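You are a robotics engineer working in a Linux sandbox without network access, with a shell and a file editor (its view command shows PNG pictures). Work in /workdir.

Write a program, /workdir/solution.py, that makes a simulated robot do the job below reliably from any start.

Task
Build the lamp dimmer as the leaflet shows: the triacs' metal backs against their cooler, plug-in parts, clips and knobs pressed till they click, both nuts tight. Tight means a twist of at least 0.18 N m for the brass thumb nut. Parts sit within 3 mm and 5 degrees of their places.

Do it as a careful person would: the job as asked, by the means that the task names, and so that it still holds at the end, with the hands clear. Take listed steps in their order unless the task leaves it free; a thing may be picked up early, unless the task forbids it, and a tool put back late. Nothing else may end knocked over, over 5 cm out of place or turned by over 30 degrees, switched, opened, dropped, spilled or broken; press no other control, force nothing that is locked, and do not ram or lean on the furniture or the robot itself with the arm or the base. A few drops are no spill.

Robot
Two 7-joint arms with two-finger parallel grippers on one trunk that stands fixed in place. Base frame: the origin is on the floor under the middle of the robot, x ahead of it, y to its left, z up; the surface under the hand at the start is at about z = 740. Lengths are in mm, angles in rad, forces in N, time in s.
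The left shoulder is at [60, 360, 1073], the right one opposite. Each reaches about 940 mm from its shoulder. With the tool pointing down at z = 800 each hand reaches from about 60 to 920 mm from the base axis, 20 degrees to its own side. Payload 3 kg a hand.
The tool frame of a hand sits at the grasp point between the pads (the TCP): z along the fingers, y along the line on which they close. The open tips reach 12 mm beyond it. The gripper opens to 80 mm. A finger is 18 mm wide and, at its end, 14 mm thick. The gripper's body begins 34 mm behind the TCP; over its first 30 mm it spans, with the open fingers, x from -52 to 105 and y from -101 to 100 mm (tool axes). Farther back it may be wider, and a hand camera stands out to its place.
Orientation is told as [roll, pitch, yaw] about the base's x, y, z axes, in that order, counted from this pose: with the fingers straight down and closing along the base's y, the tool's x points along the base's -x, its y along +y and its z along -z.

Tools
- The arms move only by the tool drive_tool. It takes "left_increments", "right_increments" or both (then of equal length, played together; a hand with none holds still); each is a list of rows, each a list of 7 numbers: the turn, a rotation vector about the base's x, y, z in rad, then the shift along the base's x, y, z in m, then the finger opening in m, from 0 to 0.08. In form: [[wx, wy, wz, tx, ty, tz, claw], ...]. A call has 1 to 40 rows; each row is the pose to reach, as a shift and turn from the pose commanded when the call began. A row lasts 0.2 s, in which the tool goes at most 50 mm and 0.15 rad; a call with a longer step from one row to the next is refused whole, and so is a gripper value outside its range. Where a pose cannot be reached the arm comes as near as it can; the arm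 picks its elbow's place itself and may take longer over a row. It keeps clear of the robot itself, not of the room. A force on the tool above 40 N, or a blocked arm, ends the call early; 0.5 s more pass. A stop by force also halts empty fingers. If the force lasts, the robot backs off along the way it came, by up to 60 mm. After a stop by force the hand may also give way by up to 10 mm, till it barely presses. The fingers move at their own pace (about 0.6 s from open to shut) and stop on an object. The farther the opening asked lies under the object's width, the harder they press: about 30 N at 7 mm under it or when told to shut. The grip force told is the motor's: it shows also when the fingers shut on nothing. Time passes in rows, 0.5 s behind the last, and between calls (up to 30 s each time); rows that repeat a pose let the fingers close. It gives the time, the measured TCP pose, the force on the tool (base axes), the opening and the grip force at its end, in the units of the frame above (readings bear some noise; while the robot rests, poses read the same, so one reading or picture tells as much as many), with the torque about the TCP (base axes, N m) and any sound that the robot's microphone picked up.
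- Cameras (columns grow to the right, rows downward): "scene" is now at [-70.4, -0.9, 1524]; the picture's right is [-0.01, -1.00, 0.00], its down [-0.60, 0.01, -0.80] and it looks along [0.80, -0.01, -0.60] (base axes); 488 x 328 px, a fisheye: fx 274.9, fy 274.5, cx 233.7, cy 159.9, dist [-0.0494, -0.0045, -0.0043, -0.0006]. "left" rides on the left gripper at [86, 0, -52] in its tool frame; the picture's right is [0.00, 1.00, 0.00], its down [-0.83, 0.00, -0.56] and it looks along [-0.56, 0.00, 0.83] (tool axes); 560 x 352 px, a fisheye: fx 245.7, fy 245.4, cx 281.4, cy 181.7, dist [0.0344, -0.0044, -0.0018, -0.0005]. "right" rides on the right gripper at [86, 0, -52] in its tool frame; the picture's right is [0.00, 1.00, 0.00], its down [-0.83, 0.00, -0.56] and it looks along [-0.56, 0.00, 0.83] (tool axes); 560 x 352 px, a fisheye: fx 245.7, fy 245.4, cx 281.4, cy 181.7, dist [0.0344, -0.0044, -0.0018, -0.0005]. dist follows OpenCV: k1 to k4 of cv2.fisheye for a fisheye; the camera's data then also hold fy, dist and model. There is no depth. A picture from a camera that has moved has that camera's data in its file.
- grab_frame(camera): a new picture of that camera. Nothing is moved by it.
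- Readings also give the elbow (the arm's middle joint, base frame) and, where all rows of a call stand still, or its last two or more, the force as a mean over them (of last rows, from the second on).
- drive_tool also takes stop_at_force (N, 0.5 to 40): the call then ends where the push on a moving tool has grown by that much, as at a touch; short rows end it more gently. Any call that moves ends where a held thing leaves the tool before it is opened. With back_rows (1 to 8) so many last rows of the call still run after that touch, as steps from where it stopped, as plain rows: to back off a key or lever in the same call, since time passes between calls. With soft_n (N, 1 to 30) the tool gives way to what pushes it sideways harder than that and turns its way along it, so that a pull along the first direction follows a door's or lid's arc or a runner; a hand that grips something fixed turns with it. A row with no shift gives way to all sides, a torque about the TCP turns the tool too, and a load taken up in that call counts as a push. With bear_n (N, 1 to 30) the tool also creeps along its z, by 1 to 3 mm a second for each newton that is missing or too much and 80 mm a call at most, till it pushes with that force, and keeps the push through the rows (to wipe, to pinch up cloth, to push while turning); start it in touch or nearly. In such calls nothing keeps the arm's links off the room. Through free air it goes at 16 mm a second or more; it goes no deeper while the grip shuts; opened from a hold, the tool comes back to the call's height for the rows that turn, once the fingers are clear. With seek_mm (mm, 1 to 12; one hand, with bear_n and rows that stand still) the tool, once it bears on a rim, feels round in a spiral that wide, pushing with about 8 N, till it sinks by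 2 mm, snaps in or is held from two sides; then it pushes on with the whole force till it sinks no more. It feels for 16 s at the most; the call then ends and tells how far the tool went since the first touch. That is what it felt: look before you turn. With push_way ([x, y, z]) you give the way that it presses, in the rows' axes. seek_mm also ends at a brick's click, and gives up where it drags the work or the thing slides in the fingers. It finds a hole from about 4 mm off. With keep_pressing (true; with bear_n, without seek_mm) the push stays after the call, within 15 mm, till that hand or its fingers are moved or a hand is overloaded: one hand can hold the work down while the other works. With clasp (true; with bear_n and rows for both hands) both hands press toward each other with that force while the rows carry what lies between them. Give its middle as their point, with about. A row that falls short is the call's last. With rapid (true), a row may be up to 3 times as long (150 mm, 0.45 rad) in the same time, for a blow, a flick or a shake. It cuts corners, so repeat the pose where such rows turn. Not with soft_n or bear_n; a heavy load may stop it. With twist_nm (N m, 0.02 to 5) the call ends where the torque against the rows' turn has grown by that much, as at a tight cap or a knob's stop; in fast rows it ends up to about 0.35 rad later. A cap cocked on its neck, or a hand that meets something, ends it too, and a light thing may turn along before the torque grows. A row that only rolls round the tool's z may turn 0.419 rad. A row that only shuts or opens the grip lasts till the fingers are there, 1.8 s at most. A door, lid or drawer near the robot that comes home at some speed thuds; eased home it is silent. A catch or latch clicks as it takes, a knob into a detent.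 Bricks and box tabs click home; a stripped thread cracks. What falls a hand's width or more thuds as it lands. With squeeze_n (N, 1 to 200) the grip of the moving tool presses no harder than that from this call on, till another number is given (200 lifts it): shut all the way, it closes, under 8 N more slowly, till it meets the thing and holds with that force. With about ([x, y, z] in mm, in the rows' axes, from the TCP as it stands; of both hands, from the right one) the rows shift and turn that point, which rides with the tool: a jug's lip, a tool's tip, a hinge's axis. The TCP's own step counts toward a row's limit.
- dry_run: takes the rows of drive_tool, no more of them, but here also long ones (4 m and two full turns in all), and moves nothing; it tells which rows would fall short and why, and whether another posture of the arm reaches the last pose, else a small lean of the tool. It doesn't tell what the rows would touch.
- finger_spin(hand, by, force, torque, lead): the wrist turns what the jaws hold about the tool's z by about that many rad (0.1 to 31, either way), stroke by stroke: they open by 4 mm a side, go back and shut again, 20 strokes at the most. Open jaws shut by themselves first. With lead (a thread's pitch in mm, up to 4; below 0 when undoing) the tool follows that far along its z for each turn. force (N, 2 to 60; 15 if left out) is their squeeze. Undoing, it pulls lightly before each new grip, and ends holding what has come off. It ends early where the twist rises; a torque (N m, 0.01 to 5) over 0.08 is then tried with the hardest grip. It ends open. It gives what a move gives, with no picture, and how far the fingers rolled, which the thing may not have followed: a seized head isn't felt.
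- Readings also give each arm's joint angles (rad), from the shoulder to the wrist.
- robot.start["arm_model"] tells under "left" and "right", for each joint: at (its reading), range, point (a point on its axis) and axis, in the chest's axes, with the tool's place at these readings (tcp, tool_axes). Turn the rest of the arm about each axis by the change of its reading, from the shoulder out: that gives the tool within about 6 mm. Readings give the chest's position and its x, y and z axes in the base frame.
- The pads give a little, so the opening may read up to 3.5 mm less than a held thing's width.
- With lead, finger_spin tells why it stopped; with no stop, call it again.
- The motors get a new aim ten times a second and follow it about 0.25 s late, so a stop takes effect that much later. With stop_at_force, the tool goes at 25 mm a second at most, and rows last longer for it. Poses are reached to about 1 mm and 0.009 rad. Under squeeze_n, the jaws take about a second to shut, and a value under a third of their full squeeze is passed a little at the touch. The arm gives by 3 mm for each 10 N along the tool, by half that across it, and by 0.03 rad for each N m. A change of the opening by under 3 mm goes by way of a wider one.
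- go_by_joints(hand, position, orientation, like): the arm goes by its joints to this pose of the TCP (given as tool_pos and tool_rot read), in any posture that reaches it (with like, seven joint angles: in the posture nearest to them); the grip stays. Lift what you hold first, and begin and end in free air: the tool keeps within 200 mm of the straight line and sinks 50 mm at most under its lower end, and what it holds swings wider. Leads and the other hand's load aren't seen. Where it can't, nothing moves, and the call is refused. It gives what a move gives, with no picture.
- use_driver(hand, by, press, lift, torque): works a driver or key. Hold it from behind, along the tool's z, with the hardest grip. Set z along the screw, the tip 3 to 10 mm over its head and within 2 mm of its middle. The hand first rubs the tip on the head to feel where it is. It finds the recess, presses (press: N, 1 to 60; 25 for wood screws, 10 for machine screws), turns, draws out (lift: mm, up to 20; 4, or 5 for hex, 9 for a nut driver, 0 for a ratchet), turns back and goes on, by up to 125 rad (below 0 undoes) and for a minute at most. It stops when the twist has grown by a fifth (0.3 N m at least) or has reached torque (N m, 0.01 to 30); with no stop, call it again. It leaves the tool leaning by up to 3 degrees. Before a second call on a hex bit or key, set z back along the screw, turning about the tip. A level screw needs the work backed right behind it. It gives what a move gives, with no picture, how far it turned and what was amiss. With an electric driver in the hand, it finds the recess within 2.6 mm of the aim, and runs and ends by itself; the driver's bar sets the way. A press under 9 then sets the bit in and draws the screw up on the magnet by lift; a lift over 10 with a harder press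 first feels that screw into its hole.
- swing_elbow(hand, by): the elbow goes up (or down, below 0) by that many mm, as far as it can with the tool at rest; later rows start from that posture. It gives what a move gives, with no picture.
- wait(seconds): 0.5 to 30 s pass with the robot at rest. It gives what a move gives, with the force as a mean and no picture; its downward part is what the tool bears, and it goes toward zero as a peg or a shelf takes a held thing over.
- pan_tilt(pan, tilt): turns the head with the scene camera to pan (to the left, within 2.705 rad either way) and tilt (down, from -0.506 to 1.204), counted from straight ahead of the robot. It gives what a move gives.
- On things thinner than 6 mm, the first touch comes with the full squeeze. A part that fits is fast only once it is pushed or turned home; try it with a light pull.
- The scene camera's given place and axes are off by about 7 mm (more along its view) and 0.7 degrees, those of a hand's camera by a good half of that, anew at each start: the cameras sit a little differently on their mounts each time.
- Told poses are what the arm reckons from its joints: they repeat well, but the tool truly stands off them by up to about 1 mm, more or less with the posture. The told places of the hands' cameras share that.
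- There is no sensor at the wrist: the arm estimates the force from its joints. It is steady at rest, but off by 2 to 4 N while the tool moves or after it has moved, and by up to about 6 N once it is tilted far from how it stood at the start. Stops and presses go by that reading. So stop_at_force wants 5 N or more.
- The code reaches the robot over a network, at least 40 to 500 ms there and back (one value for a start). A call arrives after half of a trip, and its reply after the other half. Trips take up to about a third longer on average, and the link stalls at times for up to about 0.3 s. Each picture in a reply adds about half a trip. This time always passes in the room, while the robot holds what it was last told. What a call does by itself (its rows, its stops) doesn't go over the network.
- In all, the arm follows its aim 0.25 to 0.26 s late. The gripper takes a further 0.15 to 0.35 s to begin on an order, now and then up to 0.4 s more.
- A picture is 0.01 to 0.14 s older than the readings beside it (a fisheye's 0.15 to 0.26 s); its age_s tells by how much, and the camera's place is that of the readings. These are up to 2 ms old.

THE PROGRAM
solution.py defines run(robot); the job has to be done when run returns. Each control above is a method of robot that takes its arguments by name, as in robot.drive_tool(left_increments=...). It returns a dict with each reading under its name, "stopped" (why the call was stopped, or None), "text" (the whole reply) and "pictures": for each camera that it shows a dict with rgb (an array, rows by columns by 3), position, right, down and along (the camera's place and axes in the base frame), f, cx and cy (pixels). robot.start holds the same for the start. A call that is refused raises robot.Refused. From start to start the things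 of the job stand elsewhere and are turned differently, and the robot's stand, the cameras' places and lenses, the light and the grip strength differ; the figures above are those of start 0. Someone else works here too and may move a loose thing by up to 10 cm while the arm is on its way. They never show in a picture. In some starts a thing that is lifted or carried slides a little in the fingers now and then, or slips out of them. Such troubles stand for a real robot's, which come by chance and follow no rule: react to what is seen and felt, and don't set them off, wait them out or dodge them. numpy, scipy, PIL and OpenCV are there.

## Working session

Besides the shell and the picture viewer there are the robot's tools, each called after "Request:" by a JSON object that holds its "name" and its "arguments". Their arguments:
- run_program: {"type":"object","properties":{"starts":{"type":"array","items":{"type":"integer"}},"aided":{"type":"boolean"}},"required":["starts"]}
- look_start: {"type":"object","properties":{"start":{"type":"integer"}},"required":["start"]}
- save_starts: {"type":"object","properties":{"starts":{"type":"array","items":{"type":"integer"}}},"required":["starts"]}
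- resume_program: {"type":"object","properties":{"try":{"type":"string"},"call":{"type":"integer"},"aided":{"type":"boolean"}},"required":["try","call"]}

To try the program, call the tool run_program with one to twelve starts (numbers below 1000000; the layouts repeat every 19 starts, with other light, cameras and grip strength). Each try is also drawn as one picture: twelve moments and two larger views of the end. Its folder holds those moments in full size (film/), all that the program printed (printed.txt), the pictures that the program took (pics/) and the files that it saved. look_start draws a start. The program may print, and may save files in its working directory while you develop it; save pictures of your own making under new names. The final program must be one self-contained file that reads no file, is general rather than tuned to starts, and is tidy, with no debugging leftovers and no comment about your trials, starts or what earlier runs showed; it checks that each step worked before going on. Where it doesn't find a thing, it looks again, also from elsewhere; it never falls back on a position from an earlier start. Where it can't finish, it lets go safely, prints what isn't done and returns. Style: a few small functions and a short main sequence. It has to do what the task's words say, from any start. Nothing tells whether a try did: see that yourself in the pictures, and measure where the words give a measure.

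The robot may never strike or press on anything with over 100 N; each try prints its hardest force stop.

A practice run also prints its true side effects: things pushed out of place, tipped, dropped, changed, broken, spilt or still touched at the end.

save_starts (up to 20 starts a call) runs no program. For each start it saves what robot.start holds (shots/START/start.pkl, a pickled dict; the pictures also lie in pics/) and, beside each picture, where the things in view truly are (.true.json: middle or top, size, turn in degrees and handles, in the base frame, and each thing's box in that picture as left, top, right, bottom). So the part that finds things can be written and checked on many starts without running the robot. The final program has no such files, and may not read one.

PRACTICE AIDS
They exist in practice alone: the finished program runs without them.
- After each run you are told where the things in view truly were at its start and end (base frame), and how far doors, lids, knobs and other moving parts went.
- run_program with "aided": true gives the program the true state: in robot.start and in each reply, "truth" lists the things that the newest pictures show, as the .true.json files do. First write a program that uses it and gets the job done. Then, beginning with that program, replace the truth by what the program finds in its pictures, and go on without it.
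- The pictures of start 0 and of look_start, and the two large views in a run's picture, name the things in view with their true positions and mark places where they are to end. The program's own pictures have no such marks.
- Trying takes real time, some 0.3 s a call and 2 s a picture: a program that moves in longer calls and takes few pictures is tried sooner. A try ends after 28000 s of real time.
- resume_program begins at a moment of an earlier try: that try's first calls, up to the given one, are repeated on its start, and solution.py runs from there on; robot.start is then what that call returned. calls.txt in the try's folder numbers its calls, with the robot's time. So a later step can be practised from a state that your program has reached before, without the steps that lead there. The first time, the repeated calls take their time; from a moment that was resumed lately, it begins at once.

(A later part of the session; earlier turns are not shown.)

```bash
cd /workdir && cat src/a_geom.py src/b_shapes.py
```

```text
"""Builds the lamp dimmer of the leaflet with two arms.

Every part is known as a few coloured convex solids. Parts are found by their colours and measured by
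their edges in the pictures of the hand cameras. Grips are chosen for clearance and reach, and a part
that lies on its side is passed from hand to hand. Lengths are in mm, poses are 4 x 4 matrices.
"""
import functools
import itertools
import warnings

import cv2
import numpy as np
from scipy.spatial import ConvexHull, cKDTree
from scipy.spatial.transform import Rotation

RANDOM = np.random.default_rng(0)
ATTEMPTS = 10


class Trouble(Exception):
    """A step did not work out."""


# ---------------------------------------------------------------- poses

def pose(place=(0, 0, 0), axes=np.eye(3)):
    T = np.eye(4)
    T[:3, :3], T[:3, 3] = axes, place
    return T


def shift(x=0, y=0, z=0):
    return pose((x, y, z))


def turn(axis, degrees):
    return pose(axes=Rotation.from_euler(axis, degrees, degrees=True).as_matrix())


def nudge(step):
    """The poses for steps of three shifts and a rotation vector."""
    step = np.asarray(step, float)
    T = np.zeros(step.shape[:-1] + (4, 4))
    T[..., :3, :3] = Rotation.from_rotvec(step[..., 3:]).as_matrix()
    T[..., :3, 3], T[..., 3, 3] = step[..., :3], 1
    return T


def inv(T):
    return np.linalg.inv(T)


def apply(T, points):
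    return points @ np.swapaxes(T[..., :3, :3], -1, -2) + T[..., None, :3, 3]


def norm(v):
    return np.sqrt(np.einsum('...i,...i->...', v, v))


def unit(v):
    return v / np.maximum(norm(v), 1e-9)[..., None]


def apart(A, B):
    """The distance in mm and the angle in degrees between two poses."""
    cosine = (np.einsum('...ij,...ij->...', A[..., :3, :3], B[..., :3, :3]) - 1) / 2
    return norm(A[..., :3, 3] - B[..., :3, 3]), np.degrees(np.arccos(np.clip(cosine, -1, 1)))


def upright(T):
    """The nearest pose whose z axis points straight up or down."""
    axis = np.cross(T[:3, 2], [0, 0, np.sign(T[2, 2])])
    return pose(T[:3, 3], Rotation.from_rotvec(unit(axis) * np.arcsin(min(norm(axis), 1))).as_matrix() @ T[:3, :3])


def directions(count):
    """Unit vectors spread evenly over the sphere."""
    z, around = 1 - (2 * np.arange(count) + 1) / count, np.arange(count) * 2.39996
    return np.c_[np.sqrt(1 - z * z) * np.cos(around), np.sqrt(1 - z * z) * np.sin(around), z]


def frame(z):
    """A turn that takes the z axis to a direction."""
    x = unit(np.cross([.1, .9, .3] if abs(z[1]) < .7 * norm(z) else [.9, .1, .3], z))
    return pose(axes=np.c_[x, np.cross(unit(z), x), unit(z)])


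# ---------------------------------------------------------------- solids

SIGHTS = directions(150)


class Solid:
    """The convex hull of some corners, in one colour. Faint solids are not used for measuring."""

    def __init__(self, corners, colour, faint=False):
        self.corners, self.colour, self.faint = np.array(corners, float), colour, faint
        hull = ConvexHull(self.corners)
        self.planes = np.unique(hull.equations.round(5) + 0., axis=0)
        self.middle = (self.corners.min(0) + self.corners.max(0)) / 2
        self.radius = norm(self.corners - self.middle).max()
        self.triangles, self.normals = self.corners[hull.simplices], hull.equations[:, :3]
        self.edges = [(*self.corners[np.delete(hull.simplices[i], k)], self.normals[i], self.normals[j])
                      for i, others in enumerate(hull.neighbors) for k, j in enumerate(others)
                      if j > i and self.normals[i] @ self.normals[j] < .9999]

    def distance(self, points):
        """About how far points lie outside; below zero inside."""
        return (self.planes[:, :3] @ points.T + self.planes[:, 3:]).max(0)

    def moved(self, T):
        return Solid(apply(T, self.corners), self.colour, self.faint)

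    def entry(self, origin, rays):
        """How far the rays run till they enter; infinite where they miss or start close by."""
        slope = self.planes[:, :3] @ rays.T + 1e-12
        run = -(self.planes[:, :3] @ np.atleast_2d(origin).T + self.planes[:, 3:]) / slope
        enter, leave = np.where(slope < 0, run, -np.inf).max(0), np.where(slope > 0, run, np.inf).min(0)
        return np.where((enter < leave) & (enter > 20), enter, np.inf)


def box(x, y, width, depth, low, high, colour, faint=False):
    return Solid(list(itertools.product((x - width / 2, x + width / 2), (y - depth / 2, y + depth / 2), (low, high))),
                 colour, faint)


def drum(x, y, diameter, low, high, colour, faint=False):
    around = np.linspace(0, 2 * np.pi, 20 if diameter > 10 and not faint else 12, endpoint=False)
    return Solid([(x + diameter / 2 * np.cos(a), y + diameter / 2 * np.sin(a), z) for a in around for z in (low, high)],
                 colour, faint)


class Shape:
    """Solids in one frame, with sample points on their edges and faces."""

    def __init__(self, solids, spacing=1.5):
        self.solids, self.spacing = solids, spacing
        self.corners = np.vstack([s.corners for s in solids])
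        self.middle = (self.corners.min(0) + self.corners.max(0)) / 2
        self.radius = norm(self.corners - self.middle).max()
        self.edges = self.dotted([s for s in solids if not s.faint], spacing)
        self.wire = self.dotted(solids, max(spacing, 3))[:, 0]

    @staticmethod
    def dotted(solids, spacing):
        """Points along the edges, each with its edge's direction and the normals of the two faces."""
        a, b, left, right = np.array([edge for s in solids for edge in s.edges]).reshape(-1, 4, 3).swapaxes(0, 1)
        count = np.ceil(norm(b - a) / spacing).astype(int)
        edge = np.repeat(np.arange(len(count)), count)
        share = (np.arange(len(edge)) - (np.cumsum(count) - count)[edge] + .5) / count[edge]
        return np.stack([a[edge] + (b - a)[edge] * share[:, None], unit(b - a)[edge], left[edge], right[edge]], 1)

    def unhidden(self, points, slack):
        """Which points can be seen along each line of sight."""
        depth = self.cast((points + 300 * SIGHTS[:, None]).reshape(-1, 3), np.repeat(-SIGHTS, len(points), 0))[0]
        return depth.reshape(len(SIGHTS), -1) > 300 - slack

    def skin(self):
        """Points on the faces, their colours, and the area that each shows to each line of sight."""
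        solids = [s for s in self.solids if s.colour != 'glass']
        areas = [norm(np.cross(*(s.triangles[:, 1:] - s.triangles[:, :1]).swapaxes(0, 1))) / 2 for s in solids]
        shares, rows = np.array([area.sum() ** .5 for area in areas]), []
        for solid, area, count in zip(solids, areas, np.ceil(300 * shares / shares.sum()).astype(int)):
            face = np.searchsorted(np.cumsum(area), (np.arange(count) + .5) / count * area.sum())
            a, b = np.sqrt((np.arange(count) * .7549 + .5) % 1), (np.arange(count) * .5698 + .5) % 1
            point = np.einsum('kn,nkc->nc', [1 - a, a * (1 - b), a * b], solid.triangles[face])
            rows.append(np.c_[point, solid.normals[face] * area.sum() / count, np.full(count, COLOUR[solid.colour])])
        point, normal, colour = np.split(np.vstack(rows), [3, 6], 1)
        shown = np.clip(SIGHTS @ normal.T, 0, None) * self.unhidden(point, .01)
        used = shown.any(0)
        return point[used], colour[used, 0].astype(np.int32), shown[:, used].astype(np.float32)

    def rims(self):
        """Points on the edges, their directions, and the length that each shows to each line of sight."""
        solids = [s for s in self.solids if s.colour != 'glass']
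        point, tangent, left, right = self.dotted(solids, self.spacing).swapaxes(0, 1)
        faces_a, faces_b, sharp = SIGHTS @ left.T > 0, SIGHTS @ right.T > 0, (left * right).sum(1) < .8
        shown = np.where(faces_a != faces_b, 1, .6 * faces_a * sharp) * np.sqrt(1.0001 - (SIGHTS @ tangent.T) ** 2)
        used = np.flatnonzero(shown.any(0))
        stride = len(used) // 300 + 1
        used = used[::stride]
        shown = shown[:, used] * self.unhidden(point[used], .3) * self.spacing * stride
        return point[used], tangent[used], shown.astype(np.float32)

    def cast(self, origin, rays):
        """The distance and the colour of what each ray meets first; glass lets rays pass."""
        depth, colour = np.full(len(rays), np.inf), np.full(len(rays), COLOUR['unknown'])
        for solid in self.solids:
            offset = solid.middle - origin
            along = (offset * rays).sum(-1) if offset.ndim > 1 else rays @ offset
            near = np.flatnonzero((offset * offset).sum(-1) - along * along < solid.radius ** 2)
            if len(near) and solid.colour != 'glass':
                run = solid.entry(origin[near] if origin.ndim > 1 else origin, rays[near])
                first = run < depth[near]
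                depth[near[first]], colour[near[first]] = run[first], COLOUR[solid.colour]
        return depth, colour


class Thing:
    """A shape at a pose."""

    def __init__(self, shape, T):
        self.shape, self.T = shape, T

    @property
    def middle(self):
        return self.T[:3, :3] @ self.shape.middle + self.T[:3, 3]


def cast(things, origin, rays):
    """The distance and the colour of what each ray meets first among the things."""
    depth, colour = np.full(len(rays), np.inf), np.full(len(rays), COLOUR['unknown'])
    for thing in things:
        offset = thing.middle - origin
        along = (offset * rays).sum(-1) if offset.ndim > 1 else rays @ offset
        near = np.flatnonzero((offset * offset).sum(-1) - along * along < thing.shape.radius ** 2)
        if len(near):
            start = ((origin[near] if origin.ndim > 1 else origin) - thing.T[:3, 3]) @ thing.T[:3, :3]
            run, met = thing.shape.cast(start, rays[near] @ thing.T[:3, :3])
            first = run < depth[near]
            depth[near[first]], colour[near[first]] = run[first], met[first]
    return depth, colour


def gaps(shape, poses, things, limit=8.):
    """How far the shape stays from the things at each of its poses, up to a limit; below zero it cuts in."""
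    gap = np.full(len(poses), float(limit))
    corners = apply(poses, shape.corners)
    low, high = corners.min((0, 1)) - limit, corners.max((0, 1)) + limit
    things = [t for t in things if norm(t.middle - np.clip(t.middle, low, high)) < t.shape.radius]
    wire = np.vstack([apply(t.T, t.shape.wire) for t in things] + [np.zeros((0, 3))]).astype(np.float32)
    back = inv(poses)
    for solid in shape.solids if len(wire) else []:
        span = apply(poses, solid.corners)
        lows, highs = span.min(1) - limit, span.max(1) + limit
        near = wire[((wire > lows.min(0)) & (wire < highs.max(0))).all(1)]
        if len(near):
            rows = np.flatnonzero(((highs > near.min(0)) & (lows < near.max(0))).all(1))
            rows = rows[cKDTree((lows + highs)[rows]).indices] if len(rows) > 16 else rows
            for chunk in np.split(rows, range(16, len(rows), 16)) if len(rows) else []:
                points = near[((near > lows[chunk].min(0)) & (near < highs[chunk].max(0))).all(1)]
                planes = (solid.planes @ back[chunk]).astype(np.float32)
                gap[chunk] = np.minimum(gap[chunk], (planes[..., :3] @ points.T + planes[..., 3:]).max(1).min(1, initial=limit))
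    owner = np.repeat(np.arange(len(poses)), len(shape.corners))
    for thing in things:
        points = apply(inv(thing.T), corners.reshape(-1, 3))
        near = np.flatnonzero(((points > thing.shape.corners.min(0) - limit)
                               & (points < thing.shape.corners.max(0) + limit)).all(1))
        for solid in thing.shape.solids if len(near) else []:
            np.minimum.at(gap, owner[near], solid.distance(points[near]))
    return gap


# ---------------------------------------------------------------- what things look like
# Each material's red, green and blue where the mat is 1, 1, 1, and how far it strays from them in
# brightness, in red against blue and in green (a triangular root of the covariance of the logarithms).

TINTS = dict(
    unknown=(.6, .6, .6, .8, 0, .3, 0, 0, .2),
    glass=(.6, .6, .6, .8, 0, .3, 0, 0, .2),
    pin=(.6, .6, .6, .8, 0, .3, 0, 0, .2),
    metal=(.62, .61, .60, .31, .016, .063, -.030, -.021, .041),
    mat=(.95, .95, .95, .17, .000, .021, .000, .000, .013),
    table=(.48, .65, .84, .18, -.002, .038, -.000, -.003, .014),
    pink=(.80, .53, .57, .43, -.018, .029, .004, -.009, .018),
    grey=(.50, .51, .54, .46, -.005, .029, -.002, .003, .015),
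    dark=(.12, .13, .13, .45, -.119, .259, -.010, .032, .045),
    slate=(.28, .26, .27, .36, -.006, .066, .005, -.020, .026),
    black=(.18, .19, .19, .40, -.000, .048, -.003, .003, .021),
    blue=(.34, .41, .54, .39, .005, .050, -.001, .002, .016),
    green=(.28, .52, .37, .26, .017, .041, -.027, -.032, .033),
    white=(1.17, 1.14, 1.12, .26, -.015, .024, -.006, .003, .013),
    line=(1.05, .94, .57, .17, -.052, .105, -.018, .036, .015),
    yellow=(.89, .76, .33, .41, -.096, .140, -.038, .055, .017),
    red=(.85, .33, .30, .38, -.045, .100, .011, -.033, .018),
    brass=(1.02, .84, .45, .42, -.001, .094, -.006, .010, .019),
    coil=(.79, .62, .24, .32, -.075, .107, -.017, .033, .031),
    pad=(.23, .22, .23, .19, -.003, .034, .000, .000, .017),
    hand=(.76, .77, .80, .21, -.002, .027, -.000, -.000, .013))
COLOUR = {name: k for k, name in enumerate(TINTS)}
TINT, SPREAD = np.split(np.array(list(TINTS.values()), np.float32), [3], 1)
BOTH = (-1, 1)

# The kit's frame lies on the mat under the base: x along the base, y to its back, z up.
KIT = Shape(
    [box(0, 0, 759, 298.6, -8, -.1, 'dark', faint=True), box(0, 0, 759, 298.6, -.1, 0, 'mat'), box(0, 0, 210.8, 141, 0, 11.8, 'grey')]
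    + [solid for s in BOTH for solid in (box(0, 144.6 * s, 752, 3, -1, .02, 'line', faint=True),
                                         box(374.5 * s, 0, 3, 292, -1, .02, 'line', faint=True))]
    + [solid for s in BOTH for solid in (drum(85 * s, 0, 8.6, 12, 76.6, 'metal'), drum(85 * s, 0, 6, 76.6, 87.7, 'metal'),
                                         box(0, 61 * s, 100, 2, 12, 16, 'grey', faint=True))]
    + [solid for s in BOTH for t in BOTH for solid in (box(109.5 * s, 64.7 * t, 6, 25.6, 0, 7, 'grey'),
                                                       box(99.7 * s, 74.5 * t, 25.6, 6, 0, 7, 'grey'))]
    + [drum(x, y, 7.7, 12, 20, 'grey') for x, y in ((-70, -48), (70, -48), (-70, 48), (70, 48), (0, -27), (0, 8))], 3)
HOLDERS = [Shape([solid], 3) for solid in (
    [box(x, -115, 26, 15.2, 0, 13.5, 'pink') for x in (160, 205)]
    + [box(x, -51.5, 14, 22, 0, 10, 'pink') for x in (263, 347)]
    + [box(x, -112, 16, 33.4, 0, 10.5, 'pink') for x in (-160, -210)]
    + [box(x, -115, 38, 15.4, 0, 10.5, 'pink') for x in (-270, -330)]
    + [box(-300, -58, 30.8, 15.8, 0, 10.5, 'pink')]
    + [box(x, -55, 15.4, 7.3, 0, 15.5, 'grey') for x in (160, 205)]
    + [drum(x, -115, 5, 0, 9, 'grey', faint=True) for x in (265, 325)]
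    + [drum(x, -52, 4.5, 0, 6.5, 'grey', faint=True) for x in (-160, -220)]
    + [box(x, 70, 8, 100, 0, 10, 'grey') for x in (192, 328)])]
TABLE = Shape([box(0, 180, 1200, 760, -60, -8, 'table', faint=True)], 500)
WALL = Shape([box(810, 0, 400, 3000, -200, 1200, 'unknown', faint=True)], 500)
LEAFLET = Shape([Solid([(x, y, z) for x in (-210, 210) for y, z in ((0, 0), (101.6, 279), (200, 0))], 'unknown')], 8)

# The parts' frames lie as the kit's does once they are built in; z is 0 where they rest.
BOARD = Shape(
    [box(0, 0, 189.8, 119.8, -1.6, 0, 'green'), box(0, -43, 24.2, 10.3, 0, 9.1, 'white')]
    + [solid for s in BOTH for solid in (
        box(21 * s, -11, 31.8, 10.3, 0, 9.1, 'white'), box(58 * s, -4, 12.3, 27.2, 0, 9.1, 'white'),
        box(22 * s, 26, 21.2, 9.2, 0, 14, 'white'), box(76 * s, 46, 21.6, 13.6, 0, 14.5, 'green'),
        drum(40 * s, -43, 17.8, 0, 17.5, 'metal'), drum(40 * s, -43, 6, 17.5, 73, 'metal'),
        drum(84.8 * s, 0, 13.8, 0, .1, 'brass'), drum(42 * s, 43.6, 8.5, 0, .1, 'brass'))], 3)
TRIAC = Shape([box(0, 0, 15.6, 4.6, 0, 20.9, 'slate'), box(0, 2.3, 13.3, .2, .3, 20.6, 'metal')]
              + [box(x, 0, 1.2, .8, -12, 0, 'pin') for x in (-5.4, 0, 5.4)])
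COOLER = Shape(
    [box(0, -10.5, 91.5, 2.7, 14.6, 35, 'black')]
    + [box(x * s, 1.5, 1.5, 21, 14.6, 31, 'black') for x in (3, 9, 34) for s in BOTH]
    + [solid for s in BOTH for solid in (box(41.9 * s, 1.5, 7.7, 21, 0, 31, 'black'), drum(42 * s, 2, 3.6, -7.5, 0, 'pin'))], 2)
CLIP = Shape([box(0, 0, 13.5, 5.3, 15.3, 25, 'blue'), box(0, 0, 14, 11.7, 13.8, 15.3, 'blue')]
             + [Solid([(x, y * s, z) for x in (-7, 7) for y, z in ((4.4, 14.3), (5.9, 14.3), (5.5, 0), (7, 0))], 'blue') for s in BOTH])
CHOKE = Shape([box(0, 0, 14.9, 27.7, 0, 3.2, 'black')]
              + [drum(0, 0, d, -x, x, colour).moved(shift(z=16.1) @ turn('y', 90)) for d, x, colour in ((24, 5, 'coil'), (10.7, 5.1, 'unknown'))]
              + [box(0, 9 * s, 1.6, 1.6, -7.8, 0, 'pin') for s in BOTH])
CAPACITOR = Shape([box(0, 0, 25.8, 9.7, 0, 18.6, 'yellow')] + [box(11.25 * s, 0, 1.6, 1.6, -7.8, 0, 'pin') for s in BOTH])
FUSE = Shape([box(0, 0, 23.4, 9.6, 0, 17.6, 'red')] + [box(7.5 * s, 0, 1.6, 1.6, -7.8, 0, 'pin') for s in BOTH])
COVER = Shape([box(0, 0, 205, 135, 0, 67.8, 'glass'), box(0, 5, 67, 11.7, 83, 92.7, 'black')]
              + [solid for s in BOTH for solid in (box(30 * s, 5, 7, 11.7, 68, 83, 'black'),
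                                                   box(40 * s, -22, 30, 8.2, 67.7, 67.9, 'white'))], 3)
NUT = Shape([drum(0, 0, 25.6, 5.5, 15, 'brass'), drum(0, 0, 14, 0, 5.5, 'brass'), drum(0, 0, 6.7, -.1, 15.1, 'dark')])
KNOB = Shape([drum(0, 0, 22.4, 0, 16.5, 'black'), drum(0, 0, 17.2, 16.5, 16.9, 'white')])

# The hand in its tool frame; a finger's frame lies on the face of its pad.
TIP = [(x * s, z) for s in BOTH for x, z in ((8.8, -5.2), (8.8, 9.1), (5.7, 12.1))]
FINGER = [Solid([(x, y, z) for x, z in TIP for y in (0, 9.2)], 'pad'),
          Solid([(x, y, z) for x, z in TIP for y in (9.2, 14)], 'hand', faint=True),
          Solid([(9.5 * s, y, z) for s in BOTH for y, z in ((6, -5.2), (15, -5.2), (16, -22), (26, -22))], 'hand', faint=True),
          box(0, 18, 21, 17, -34, -22, 'hand', faint=True)]
PALM = [Solid([(x * s, 101 * t, z) for s in BOTH for t in BOTH for x, z in ((18, -34), (21, -60), (31, -112))], 'hand', faint=True),
        box(-38, 0, 28, 32, -83, -43, 'hand', faint=True), box(87.5, 0, 35, 28, -85, -48, 'hand', faint=True),
        box(50, 0, 60, 28, -105, -78, 'hand', faint=True), box(0, 0, 150, 150, -168, -112, 'hand', faint=True),
        box(0, 0, 100, 100, -290, -168, 'hand', faint=True)]
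LINK = Shape([Solid(directions(20) * 78, 'hand', faint=True)], 40)


@functools.lru_cache(maxsize=None)
def hand(width):
    """The whole hand at an opening."""
    return Shape([solid.moved(turn('z', side) @ shift(y=width / 2)) for side in (0, 180) for solid in FINGER] + PALM, 1)
```

```bash
cd /workdir && cat src/c_vision.py src/d_kinds.py src/d_search.py
```

```text
# ---------------------------------------------------------------- pictures

class View:
    """A picture with its camera's pose and the robot's hands as they stood in it."""

    def __init__(self, picture, T, hands, white):
        self.rgb = picture['rgb'].astype(np.float32) / np.float32(white)
        self.T, self.hands = T, hands
        self.focal, self.centre = np.array([picture['f'], picture['fy']]), np.array([picture['cx'], picture['cy']])
        self.bend = np.r_[picture['dist'][::-1], 1]

    @property
    def eye(self):
        return self.T[:3, 3]

    def pixels(self, points):
        """Where points of the camera's frame show."""
        radius = np.maximum(np.hypot(points[..., 0], points[..., 1]), 1e-9)
        angle = np.arctan2(radius, points[..., 2])
        return self.centre + self.focal * points[..., :2] * (angle * np.polyval(self.bend, angle ** 2) / radius)[..., None]

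    def project(self, points):
        return self.pixels((points - self.eye) @ self.T[:3, :3])

    def rays(self, pixels):
        flat = (pixels - self.centre) / self.focal
        angle = bent = norm(flat)
        for _ in range(3):
            angle = bent / np.polyval(self.bend, angle ** 2)
        return np.concatenate([unit(flat) * np.sin(angle)[..., None], np.cos(angle)[..., None]], -1) @ self.T[:3, :3].T

    def shows(self, pixels, rim=4):
        size = np.array(self.rgb.shape[1::-1])
        return ((pixels > rim) & (pixels < size - 1 - rim)).all(-1) & (norm(pixels - self.centre) < 278 - rim)

    def colours(self, pixels):
        """The colours at a table of pixel positions."""
        return cv2.remap(self.rgb, pixels.astype(np.float32), None, cv2.INTER_CUBIC, borderMode=cv2.BORDER_REPLICATE)


# ---------------------------------------------------------------- measuring by edges

def outline(view, thing, others, most=500):
    """The thing's edges that the view shows: points in its frame, pixels, normals, expected contrasts."""
    eye = (view.eye - thing.T[:3, 3]) @ thing.T[:3, :3]
    point, tangent, left, right = thing.shape.edges.swapaxes(0, 1)
    faces_a, faces_b = ((eye - point) * left).sum(1) > 0, ((eye - point) * right).sum(1) > 0
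    glass = thing.shape.solids[0].colour == 'glass'
    keep = np.flatnonzero((faces_a != faces_b) | ((faces_a | glass) & ((left * right).sum(1) < .8)))
    world = apply(thing.T, point[keep])
    pixel = view.project(world)
    along = view.project(world + tangent[keep] @ thing.T[:3, :3].T * .1) - pixel
    inside = np.flatnonzero(view.shows(pixel) & (norm(along) > .04 * view.focal[0] / norm(world - view.eye)))
    inside = inside[::len(inside) // most + 1]
    point, world, pixel, normal = point[keep][inside], world[inside], pixel[inside], unit(along[inside]) @ [[0, 1], [-1, 0]]
    rays = view.rays(np.vstack([pixel + normal * side for side in (-.9, 0, .9)]))
    depth, colour = (a.reshape(3, -1) for a in cast([thing, *others], view.eye, rays))
    free = depth[1] > norm(world - view.eye) - 1
    contrast = TINT[colour[2]] - TINT[colour[0]]
    contrast[(colour[[0, 2]] <= COLOUR['metal']).any(0)] = 0
    return point[free], pixel[free], normal[free], contrast[free]


def match(view, pixel, normal, contrast, reach):
    """How far along its normal the best edge of the picture lies from each point, and how clear it is."""
    steps = np.arange(-reach - 1.5, reach + 1.75, .5)
    line = pixel[:, None] + normal[:, None] * steps[:, None]
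    side = (normal @ [[0, -1], [1, 0]])[:, None]
    strip = sum(view.colours(line + side * k) for k in (-1, 0, 1)) / 3
    slope = strip[:, 3:-1] + strip[:, 4:] - strip[:, 1:-3] - strip[:, :-4]
    size = norm(contrast)[:, None]
    answer = np.where(size > .1, np.einsum('nsc,nc->ns', slope, unit(contrast)), .6 * norm(slope))
    peak = (answer[:, 1:-1] >= answer[:, :-2]) & (answer[:, 1:-1] > answer[:, 2:])
    clear = np.clip(answer[:, 1:-1] * peak / (.25 + .5 * size), 0, None)
    clear = clear ** 2 / (clear ** 2 + .1)
    best = (clear * (1 - .5 * (steps[3:-3] / reach) ** 2)).argmax(1)
    row = np.arange(len(best))
    a, b, c = (answer[row, best + k] for k in range(3))
    offset = steps[3:-3][best] + .25 * np.clip((c - a) / np.maximum(2 * b - a - c, 1e-6), -1, 1)
    return offset, clear[row, best]


def adjust(sights, spread, reaches):
    """Finds the step that lays model edges on picture edges, and how well they then agree.

    sights(step) lists (view, camera's pose, thing, things round it); spread is how large each number
    of the step may be expected to be; reaches are the search widths in pixels, round by round."""
    step, spread = np.zeros(len(spread)), np.asarray(spread, float)
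    for reach in reaches:
        found = []
        for view, camera, thing, others in sights(step):
            kept, view.T = view.T, camera
            point, pixel, normal, contrast = outline(view, thing, others)
            view.T = kept
            offset, clear = match(view, pixel, normal, contrast, reach) if len(point) else (np.zeros(0),) * 2
            found.append((point, pixel + normal * offset[:, None], normal, clear))

        def misses(trial):
            return np.concatenate([((view.pixels(apply(inv(camera) @ thing.T, point)) - target) * normal).sum(1)
                                   for (view, camera, thing, _), (point, target, normal, _) in zip(sights(trial), found)])

        clear, miss = np.concatenate([f[3] for f in found]), misses(step)
        slopes = np.array([(misses(step + row) - miss) * 1e3 for row in np.diag(spread * 1e-3)]).T
        change = np.zeros(len(step))
        for width in np.array([.8, .6, .45, .35, .3, .3]) * reach:
            weight = clear / (1 + ((miss + slopes @ change) / width) ** 2) ** 2 * 4 / reach ** 2
            curvature = slopes.T * weight @ slopes + np.eye(len(step))
            change = -np.linalg.solve(curvature, slopes.T * weight @ miss + step / spread)
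        step, miss = step + change * spread, miss + slopes @ change
    return step, clear / (1 + (miss / .8) ** 4)


def measure(thing, views, others, mm=1.5, degrees=4., axes=np.eye(4), reaches=(3, 2, 2)):
    """The thing's pose as its edges give it, and the evidence of each edge point."""
    centre = pose(thing.middle, axes[:3, :3])

    def moved(step):
        return centre @ nudge(step) @ inv(centre) @ thing.T

    def sights(step):
        trial = Thing(thing.shape, moved(step))
        return [(view, view.T, trial, others + view.hands) for view in views]

    step, evidence = adjust(sights, spreads(mm, degrees), reaches)
    return moved(step), evidence


def spreads(mm, degrees):
    return np.r_[np.ones(3) * mm, np.ones(3) * np.radians(degrees)]


# ---------------------------------------------------------------- the kinds of parts

class Kind:
    """A kind of part.

    It is looked for by a colour, at some heights over the mat, leaning by up to tilt; folds turns about z
    leave it the same. Its seats lie in the board's frame; entry is how far over a seat it first touches."""

    def __init__(self, name, shape, colour, heights, tilt, folds, seats, entry, clicks=False):
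        self.name, self.shape, self.colour, self.heights = name, shape, COLOUR[colour], heights
        self.folds, self.entry, self.clicks, self.large = folds, entry, clicks, shape.radius > 60
        self.seats = [shift(seats[0] * side, *seats[1:]) for side in (BOTH if seats[0] else (1,))]
        self.same = np.array([turn('z', 360 * k / folds) for k in range(folds)])
        marks = np.vstack([s.corners for s in shape.solids if s.colour == colour][:1 if colour == 'green' else None])
        self.mark, self.reach = (marks.min(0) + marks.max(0)) / 2, np.sqrt(np.sort(np.ptp(marks, axis=0))[1:].prod()) / 3.5
        step = 8 if self.large else 20
        ups = np.vstack([[0, 0, 1], directions(41000 // step ** 2)])
        ups = np.array([frame(up) for up in ups[ups[:, 2] >= np.cos(np.radians(tilt))]])
        self.turns = (ups[:, None] @ [turn('z', a) for a in range(0, 360 // folds, step)]).reshape(-1, 4, 4) @ shift(*-self.mark)


# In the order of the leaflet.
KINDS = {kind.name: kind for kind in (
    Kind('board', BOARD, 'green', (8,), 50, 1, (0, 0, 0), 68),
    Kind('triac', TRIAC, 'slate', (-2, 26), 180, 1, (22, 26, 14), 12, clicks=True),
    Kind('cooler', COOLER, 'black', (8, 26), 180, 1, (0, 41.3, 0), 21),
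    Kind('clip', CLIP, 'blue', (-2, 8), 180, 2, (22, 27.7, 22.4), 13, clicks=True),
    Kind('choke', CHOKE, 'coil', (-2, 8, 17), 180, 2, (58, -4, 9.9), 8, clicks=True),
    Kind('fuse', FUSE, 'red', (-2, 8, 17), 180, 2, (0, -43, 9.4), 8, clicks=True),
    Kind('capacitor', CAPACITOR, 'yellow', (-2, 8, 17), 180, 2, (21, -11, 9.8), 8, clicks=True),
    Kind('cover', COVER, 'black', (86,), 30, 1, (0, 0, -9.8), 83),
    Kind('nut', NUT, 'brass', (-2, 8), 180, 18, (85, 0, 57.4), 9),
    Kind('knob', KNOB, 'black', (-2, 8), 180, 18, (40, -43, 60.2), 13, clicks=True))}


class Part(Thing):
    """A part of the dimmer, with how well the pictures agreed with its pose."""

    def __init__(self, kind, T):
        super().__init__(kind.shape, T)
        self.kind, self.built_in, self.score, self.colour_fit, self.edge_fit = kind, False, 0, 0, 0

    @property
    def mark(self):
        return apply(self.T, self.kind.mark[None])[0]

    @property
    def fit(self):
        return self.edge_fit + self.colour_fit / 8

    @property
    def is_there(self):
        return self.edge_fit > .22 and self.colour_fit > .4 and self.fit > .5


class Ground:
    """The heights of the fixed things, to tell how well a pose rests on them."""

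    def __init__(self, kit):
        grid = np.stack([*np.meshgrid(np.arange(-600., 600, 2), np.arange(-300., 500, 2), indexing='ij')], -1).reshape(-1, 2)
        things = [Thing(shape, np.eye(4)) for shape in (KIT, *HOLDERS)]
        depth = cast(things, np.c_[grid + 1, np.full(len(grid), 200.)], np.tile([0., 0, -1], (len(grid), 1)))[0]
        height = np.maximum(200 - depth, -8).reshape(600, 400)
        self.low, self.high, self.back = cv2.erode(height, np.ones((4, 4))), cv2.dilate(height, np.ones((5, 5))), inv(kit)
        self.kit = kit

    def prior(self, shape):
        """A cost for poses that sink into the ground or hang over it; pins may stick in foam."""
        points = shape.wire[::len(shape.wire) // 120 + 1]

        def cost(poses):
            x, y, z = np.moveaxis(apply(self.back @ poses, points), -1, 0)
            cell = np.clip(x / 2 + 300, 0, 599).astype(int), np.clip(y / 2 + 150, 0, 399).astype(int)
            sunk = (np.minimum(self.low[cell], np.where(points[:, 2] < -1.7, 0, 99)) - z).max(1)
            hung = (z - self.high[cell]).min(1)
            return -min(shape.radius, 25) * (np.clip(sunk - .7, 0, 20) * 3 + np.clip(hung - 1.2, 0, 4) * 1.5)
        return cost


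CUBE = np.array([pose(axes=axes) for axes in Rotation.create_group('O').as_matrix()])


def settle(kind, poses, patches, views, things, prior, *leeway):
    """Lays the first few different poses exactly on the edges; returns them as parts, best first."""
    parts, reaches = [], (14, 10, 7, 5, 3, 2, 2) if kind.large else (6, 4, 3, 2, 2) if kind.shape is COOLER else (3, 2, 2)
    for _ in range(3):
        if len(poses):
            T, evidence = measure(Thing(kind.shape, poses[0]), views, things, *leeway, reaches=reaches)
            poses = poses[apart(poses[:, None] @ kind.same, poses[0])[1].min(1) > 15]
            part, (gain, area) = Part(kind, T), fitness(kind.shape, patches, T[None])[:, 0]
            part.score, part.colour_fit, part.edge_fit = gain + prior(T[None])[0], gain / (area + 20), evidence.sum() / (len(evidence) + 10)
            parts.append(part)
    parts.sort(key=lambda part: -part.score * (part.edge_fit if kind.large else 1))
    return parts[:1] + [part for part in parts if apart(part.T @ kind.same, parts[0].T)[1].min() > 25]


def track(part, views, things, mm=1., degrees=2., axes=np.eye(4)):
    """The part where the views show it: likely within the spreads of where it was, but maybe several times as far."""
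    patches = [Patch(view, part.middle, part.shape.radius + 8 * np.max(mm) + 4, things) for view in views]
    centre, spread = pose(part.middle, axes[:3, :3]), spreads(mm, degrees)

    def prior(poses):
        change = inv(centre) @ poses @ inv(part.T) @ centre
        step = np.c_[change[:, :3, 3], Rotation.from_matrix(change[:, :3, :3]).as_rotvec()]
        return -1.5 * part.shape.radius * np.log1p((step / spread) ** 2 / 2).sum(1)

    same = settle(part.kind, part.T[None], patches, views, things, prior, mm, np.divide(degrees, 2), axes)[0]
    if part.kind.large:
        return same
    steps = RANDOM.normal(size=(800, 6)) * spread ** 2 / spreads(np.max(mm), np.max(degrees)) * np.linspace(0, 6, 800)[:, None]
    poses, _ = climb(part.shape, patches, centre @ nudge(steps) @ inv(centre) @ part.T, np.max(mm), np.max(degrees), prior, 5, 14)
    moved = settle(part.kind, poses, patches, views, things, prior, mm, np.divide(degrees, 2), axes)[0]
    return moved if moved.score > same.score and moved.edge_fit > .8 * same.edge_fit else same


def scan(kind, place, views, things, prior):
    """Rough poses, in any turn, of a part whose coloured body lies near a place; also their scores and the patches."""
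    patches = [Patch(view, place, norm(kind.shape.corners - kind.mark).max() + kind.reach + 6, things) for view in views]
    return *climb(kind.shape, patches, shift(*place) @ kind.turns, kind.reach * .6, 5 if kind.large else 12, prior, 8, 24 if kind.large else 12), patches


def discover(guess, views, things, prior):
    """The likely poses of a part that lies near a guess, in any turn, as parts."""
    kind, large = guess.kind, guess.kind.large
    poses, _, patches = scan(kind, guess.mark, views, things, prior)
    flips = shift(*kind.mark) @ (np.array([turn('z', 0), turn('z', 180)]) if large else CUBE) @ shift(*-kind.mark)
    starts = [poses, poses[0] @ flips, guess.T @ flips, shift(*Part(kind, poses[0]).mark) @ kind.turns]
    poses, _ = climb(kind.shape, patches, np.vstack(starts), kind.reach * .3, 4 if large else 9, prior, 14, 20)
    return settle(kind, poses, patches, views, things, prior)


def warm_places(kinds, views, things, kit, levels):
    """Places where the kinds' colours show in all views and nothing known explains them."""
    xs, ys = np.arange(-560., 560, 3), np.arange(-200., 290, 3)
    planes = {z: apply(kit, np.stack([*np.meshgrid(xs, ys, indexing='ij'), np.full((len(xs), len(ys)), z)], -1))
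              for kind in kinds for z in kind.heights + levels}
    heat, weights = {(kind, z): 0 for kind in kinds for z in kind.heights + levels}, dict.fromkeys(planes, .05)
    for view in views:
        grid = np.stack(np.meshgrid(*(np.arange(0., size, 2) for size in view.rgb.shape[1::-1])), -1)
        _, depth, gain = gains(view, view.rays(grid), things)
        for z, points in planes.items():
            where, far = (view.project(points) / 2).astype(np.float32), norm(points - view.eye)
            weight = (cv2.remap(depth.reshape(grid.shape[:2]), where, None, cv2.INTER_NEAREST) > far - 25) * (250 / far) ** 3
            weights[z] = weights[z] + weight
            for kind in (kind for kind in kinds if (kind, z) in heat):
                heat[kind, z] += weight * cv2.remap(np.maximum(gain[:, kind.colour], -.5).reshape(grid.shape[:2]), where, None, cv2.INTER_LINEAR)
    sky = points.reshape(-1, 3) + [0, 0, 400 - z]
    roof = 400 - cast(things, sky, np.tile([0., 0, -1], (len(sky), 1)))[0].reshape(len(xs), len(ys))
    for kind in kinds:
        heights = kind.heights + levels
        maps = np.array([cv2.GaussianBlur(heat[kind, z] / weights[z], None, kind.reach / 4) * (roof < z + 5) * (z in kind.heights or roof > 11)
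                         for z in heights])
        top, reach = maps.max(0), 2 * int(kind.reach / 2) + 3
        peaks = np.argwhere((top == cv2.dilate(top, np.ones((reach, reach)))) & (top > .1))
        for i, j in sorted(peaks, key=lambda peak: -top[tuple(peak)])[:2 * len(kind.seats) + 8]:
            yield kind, planes[heights[maps[:, i, j].argmax()]][i, j]


def best_views(views, place, things, count):
    """The nearest views in which nothing known hides a place."""
    def hidden(view):
        return cast(things + view.hands, view.eye, unit(place - view.eye)[None])[0][0] < norm(place - view.eye) - 15
    return sorted((view for view in views if view.shows(view.project(place), 15) and not hidden(view)),
                  key=lambda view: norm(place - view.eye))[:count]


def spot(wanted, views, things, ground, levels=(), ruled_out=()):
    """Finds parts of the wanted kinds, which are listed once for each part; on the kit also at more levels."""
    guesses, found, wanted = [], [], list(wanted)
    for kind, place in warm_places(list(dict.fromkeys(wanted)), views, things, ground.kit, levels):
        near = best_views(views, place, things, 5)
        if near:
            poses, score, _ = scan(kind, place, near, things, ground.prior(kind.shape))
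            guesses.append((score[0], Part(kind, poses[0]), near))
    for score, part, near in sorted(guesses, key=lambda guess: -guess[0]):
        if part.kind in wanted and score > 100 and not overlaps(part, found):
            part = discover(part, near, things + found, ground.prior(part.shape))[0]
            if part.is_there and not overlaps(part, found + things + [old for old in ruled_out if old.kind is part.kind]):
                wanted.remove(part.kind)
                found.append(part)
    return found


def overlaps(part, others):
    others = [other for other in others if other.shape is LEAFLET or isinstance(other, Part) and other.shape is not COVER]
    return any(norm(part.middle - other.middle) < 10 for other in others) or gaps(part.shape, part.T[None], others)[0] < -3


# ---------------------------------------------------------------- finding by colours

def tones(rgb):
    return np.log(np.maximum(rgb, 0) + .05) @ np.float32([[1 / 3, .5, -.25], [1 / 3, 0, .5], [1 / 3, -.5, -.25]])


def likeness(rgb):
    """The log likelihood of each colour under each material."""
    roots = np.zeros((len(TINT), 3, 3), np.float32)
    roots[:, [0, 1, 1, 2, 2, 2], [0, 0, 1, 0, 1, 2]] = SPREAD
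    scale = inv(roots)
    off = (tones(rgb) @ scale.reshape(-1, 3).T).reshape(len(rgb), len(TINT), 3) - (scale @ tones(TINT)[..., None])[..., 0]
    return -4 * np.log1p(np.einsum('nck,nck->nc', off, off) / 5) - np.log(np.linalg.det(roots))


def gains(view, rays, things):
    """For a table of rays: the colours, how far the known things are, and how much better each material fits."""
    pixels = view.project(view.eye + rays)
    table, shown = view.colours(pixels), np.flatnonzero(view.shows(pixels))
    rgb = table.reshape(-1, 3)[shown]
    depth, gain = np.zeros(table.size // 3, np.float32), np.zeros((table.size // 3, len(TINT)), np.float32)
    depth[shown], known = cast(things + view.hands, view.eye, rays.reshape(-1, 3)[shown])
    flat = np.isin(known, (COLOUR['mat'], COLOUR['table']))
    light = np.median(rgb[flat].sum(1) / TINT[known[flat]].sum(1)) if flat.sum() > 200 else .75
    likely = likeness(rgb / np.float32(np.clip(light, .6, 1.3)))
    anything, ground = (likely[:, [COLOUR[name] for name in names.split()]].max(1)
                        for names in ('unknown grey black slate white mat table', 'unknown mat table pink'))
    expected = np.where(known == COLOUR['unknown'], anything, np.maximum(likely[np.arange(len(known)), known], ground - 1.5))
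    gain[shown] = np.clip(likely - expected[:, None], -3, 3)
    return table, depth, gain


def ridges(rgb):
    """The picture's edges as complex numbers: up to 1 in size, at twice the angle of the edge's normal."""
    tone = cv2.GaussianBlur(np.log(np.maximum(rgb, 0) + .15), None, .8)
    down, across = np.gradient(tone, axis=(0, 1))
    edge = ((across + 1j * down) ** 2).mean(-1).astype(np.complex64)
    size = np.abs(edge)
    return (edge / (size + .025 ** 2 + .5 * (cv2.dilate(size, np.ones((5, 5))) - size))).ravel()


def thin_lines(rgb, width):
    """A gain for pins, which may have any colour: how far each pixel stands out from those round it."""
    tone = np.clip(np.log(cv2.GaussianBlur(np.maximum(rgb, 0), None, .7) + .15) * 90 + 180, 0, 255).astype(np.uint8)
    apart_by = norm(tone - cv2.medianBlur(tone, int(width * 1.6) * 2 + 3).astype(np.float32))
    return (np.clip(apart_by, 4, 20).ravel() - 8) * .8


class Patch:
    """The gains and the edges in a square cut out of a view round a place."""

    def __init__(self, view, centre, radius, things):
        far = norm(centre - view.eye)
        half = radius / np.sqrt(max(far ** 2 - radius ** 2, radius ** 2 / 3))
        self.size = int(np.clip(2 * half * view.focal[0], 16, 160))
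        self.focal, self.weight = self.size / 2 / half, min(150 / far, 1.2) ** 2
        camera = shift(*view.eye) @ frame(centre - view.eye)
        grid = (np.arange(self.size) + .5 - self.size / 2) / self.focal
        rays = unit(np.stack([*np.meshgrid(grid, grid), np.ones((self.size, self.size))], -1))
        rgb, depth, self.gain = gains(view, rays @ camera[:3, :3].T, things)
        self.gain[:, COLOUR['pin']] = thin_lines(rgb, 1.6 * self.focal / far)
        self.depth, self.back, self.edges = (depth * rays[..., 2].ravel() + 2).astype(np.float32), inv(camera), ridges(rgb)

    def find(self, local, points):
        """Where the points show at each pose: as slopes and as pixels, and whether nothing known hides them."""
        x, y, z = turned(local, points) + local[:, :, 3].T[..., None]
        x, y = x / z, y / z
        column, row = (np.clip(a * self.focal + self.size / 2, 0, self.size - 1).astype(np.int32) for a in (x, y))
        pixel = row * self.size + column
        return x, y, pixel, z < self.depth[pixel]

    def score(self, shape, poses, sharp):
        """For each pose: the gain summed over the area shown, the edges found along the rims shown, and that area."""
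        local = (self.back @ poses)[:, :3].astype(np.float32)
        sight = ((-np.einsum('nc,nck->nk', local[:, :, 3], local[:, :, :3]) - shape.middle) @ SIGHTS.T).argmax(1)
        points, colours, shown = shape.skin
        _, _, pixel, free = self.find(local, points)
        area = shown[sight] * free
        total = np.einsum('ns,ns->n', area, self.gain.ravel()[pixel * len(TINT) + colours])
        if sharp:
            points, tangents, shown = shape.rims
            (x, y, pixel, free), (u, v, w) = self.find(local, points), turned(local, tangents)
            u, v, edge = u - x * w, v - y * w, self.edges[pixel]
            agree = ((v * v - u * u) * edge.real - 2 * u * v * edge.imag) / (u * u + v * v + 1e-9)
            total += sharp * np.einsum('ns,ns->n', shown[sight] * free, np.maximum(agree, 0) ** 2 - .25)
        return self.weight * np.array([total, area.sum(1)])


def turned(local, vectors):
    return (local[:, :, :3].swapaxes(0, 1).reshape(-1, 3) @ vectors.T.astype(np.float32)).reshape(3, len(local), -1)


def fitness(shape, patches, poses, sharp=10):
    return sum(patch.score(shape, poses, sharp) for patch in patches) / sum(patch.weight for patch in patches)


def climb(shape, patches, poses, mm, degrees, prior=lambda poses: 0, keep=12, rounds=20):
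    """Improves the best of some poses by random steps; returns them, best first, with their scores."""
    centre = shift(*shape.middle)
    score = fitness(shape, patches, poses, 0)[0] + prior(poses)
    for k, scale in enumerate(np.geomspace(1, .12, rounds)):
        best = np.argsort(-score)[:int(keep * max(1, 12 * .7 ** k))]
        poses, count = poses[best], max(6, 20 * keep // len(best))
        steps = RANDOM.normal(size=(len(poses), count, 6)) * np.repeat([mm, np.radians(degrees)], 3) * scale
        steps *= RANDOM.random(steps.shape) < .6
        steps[:, 0] = 0
        trials = (poses[:, None] @ centre @ nudge(steps.reshape(-1, 6)).reshape(-1, count, 4, 4) @ inv(centre)).reshape(-1, 4, 4)
        scores = (fitness(shape, patches, trials, 10 * (k > 1))[0] + prior(trials)).reshape(-1, count)
        poses, score = trials[np.arange(len(poses)) * count + scores.argmax(1)], scores.max(1)
    return poses[np.argsort(-score)], np.sort(score)[::-1]
```

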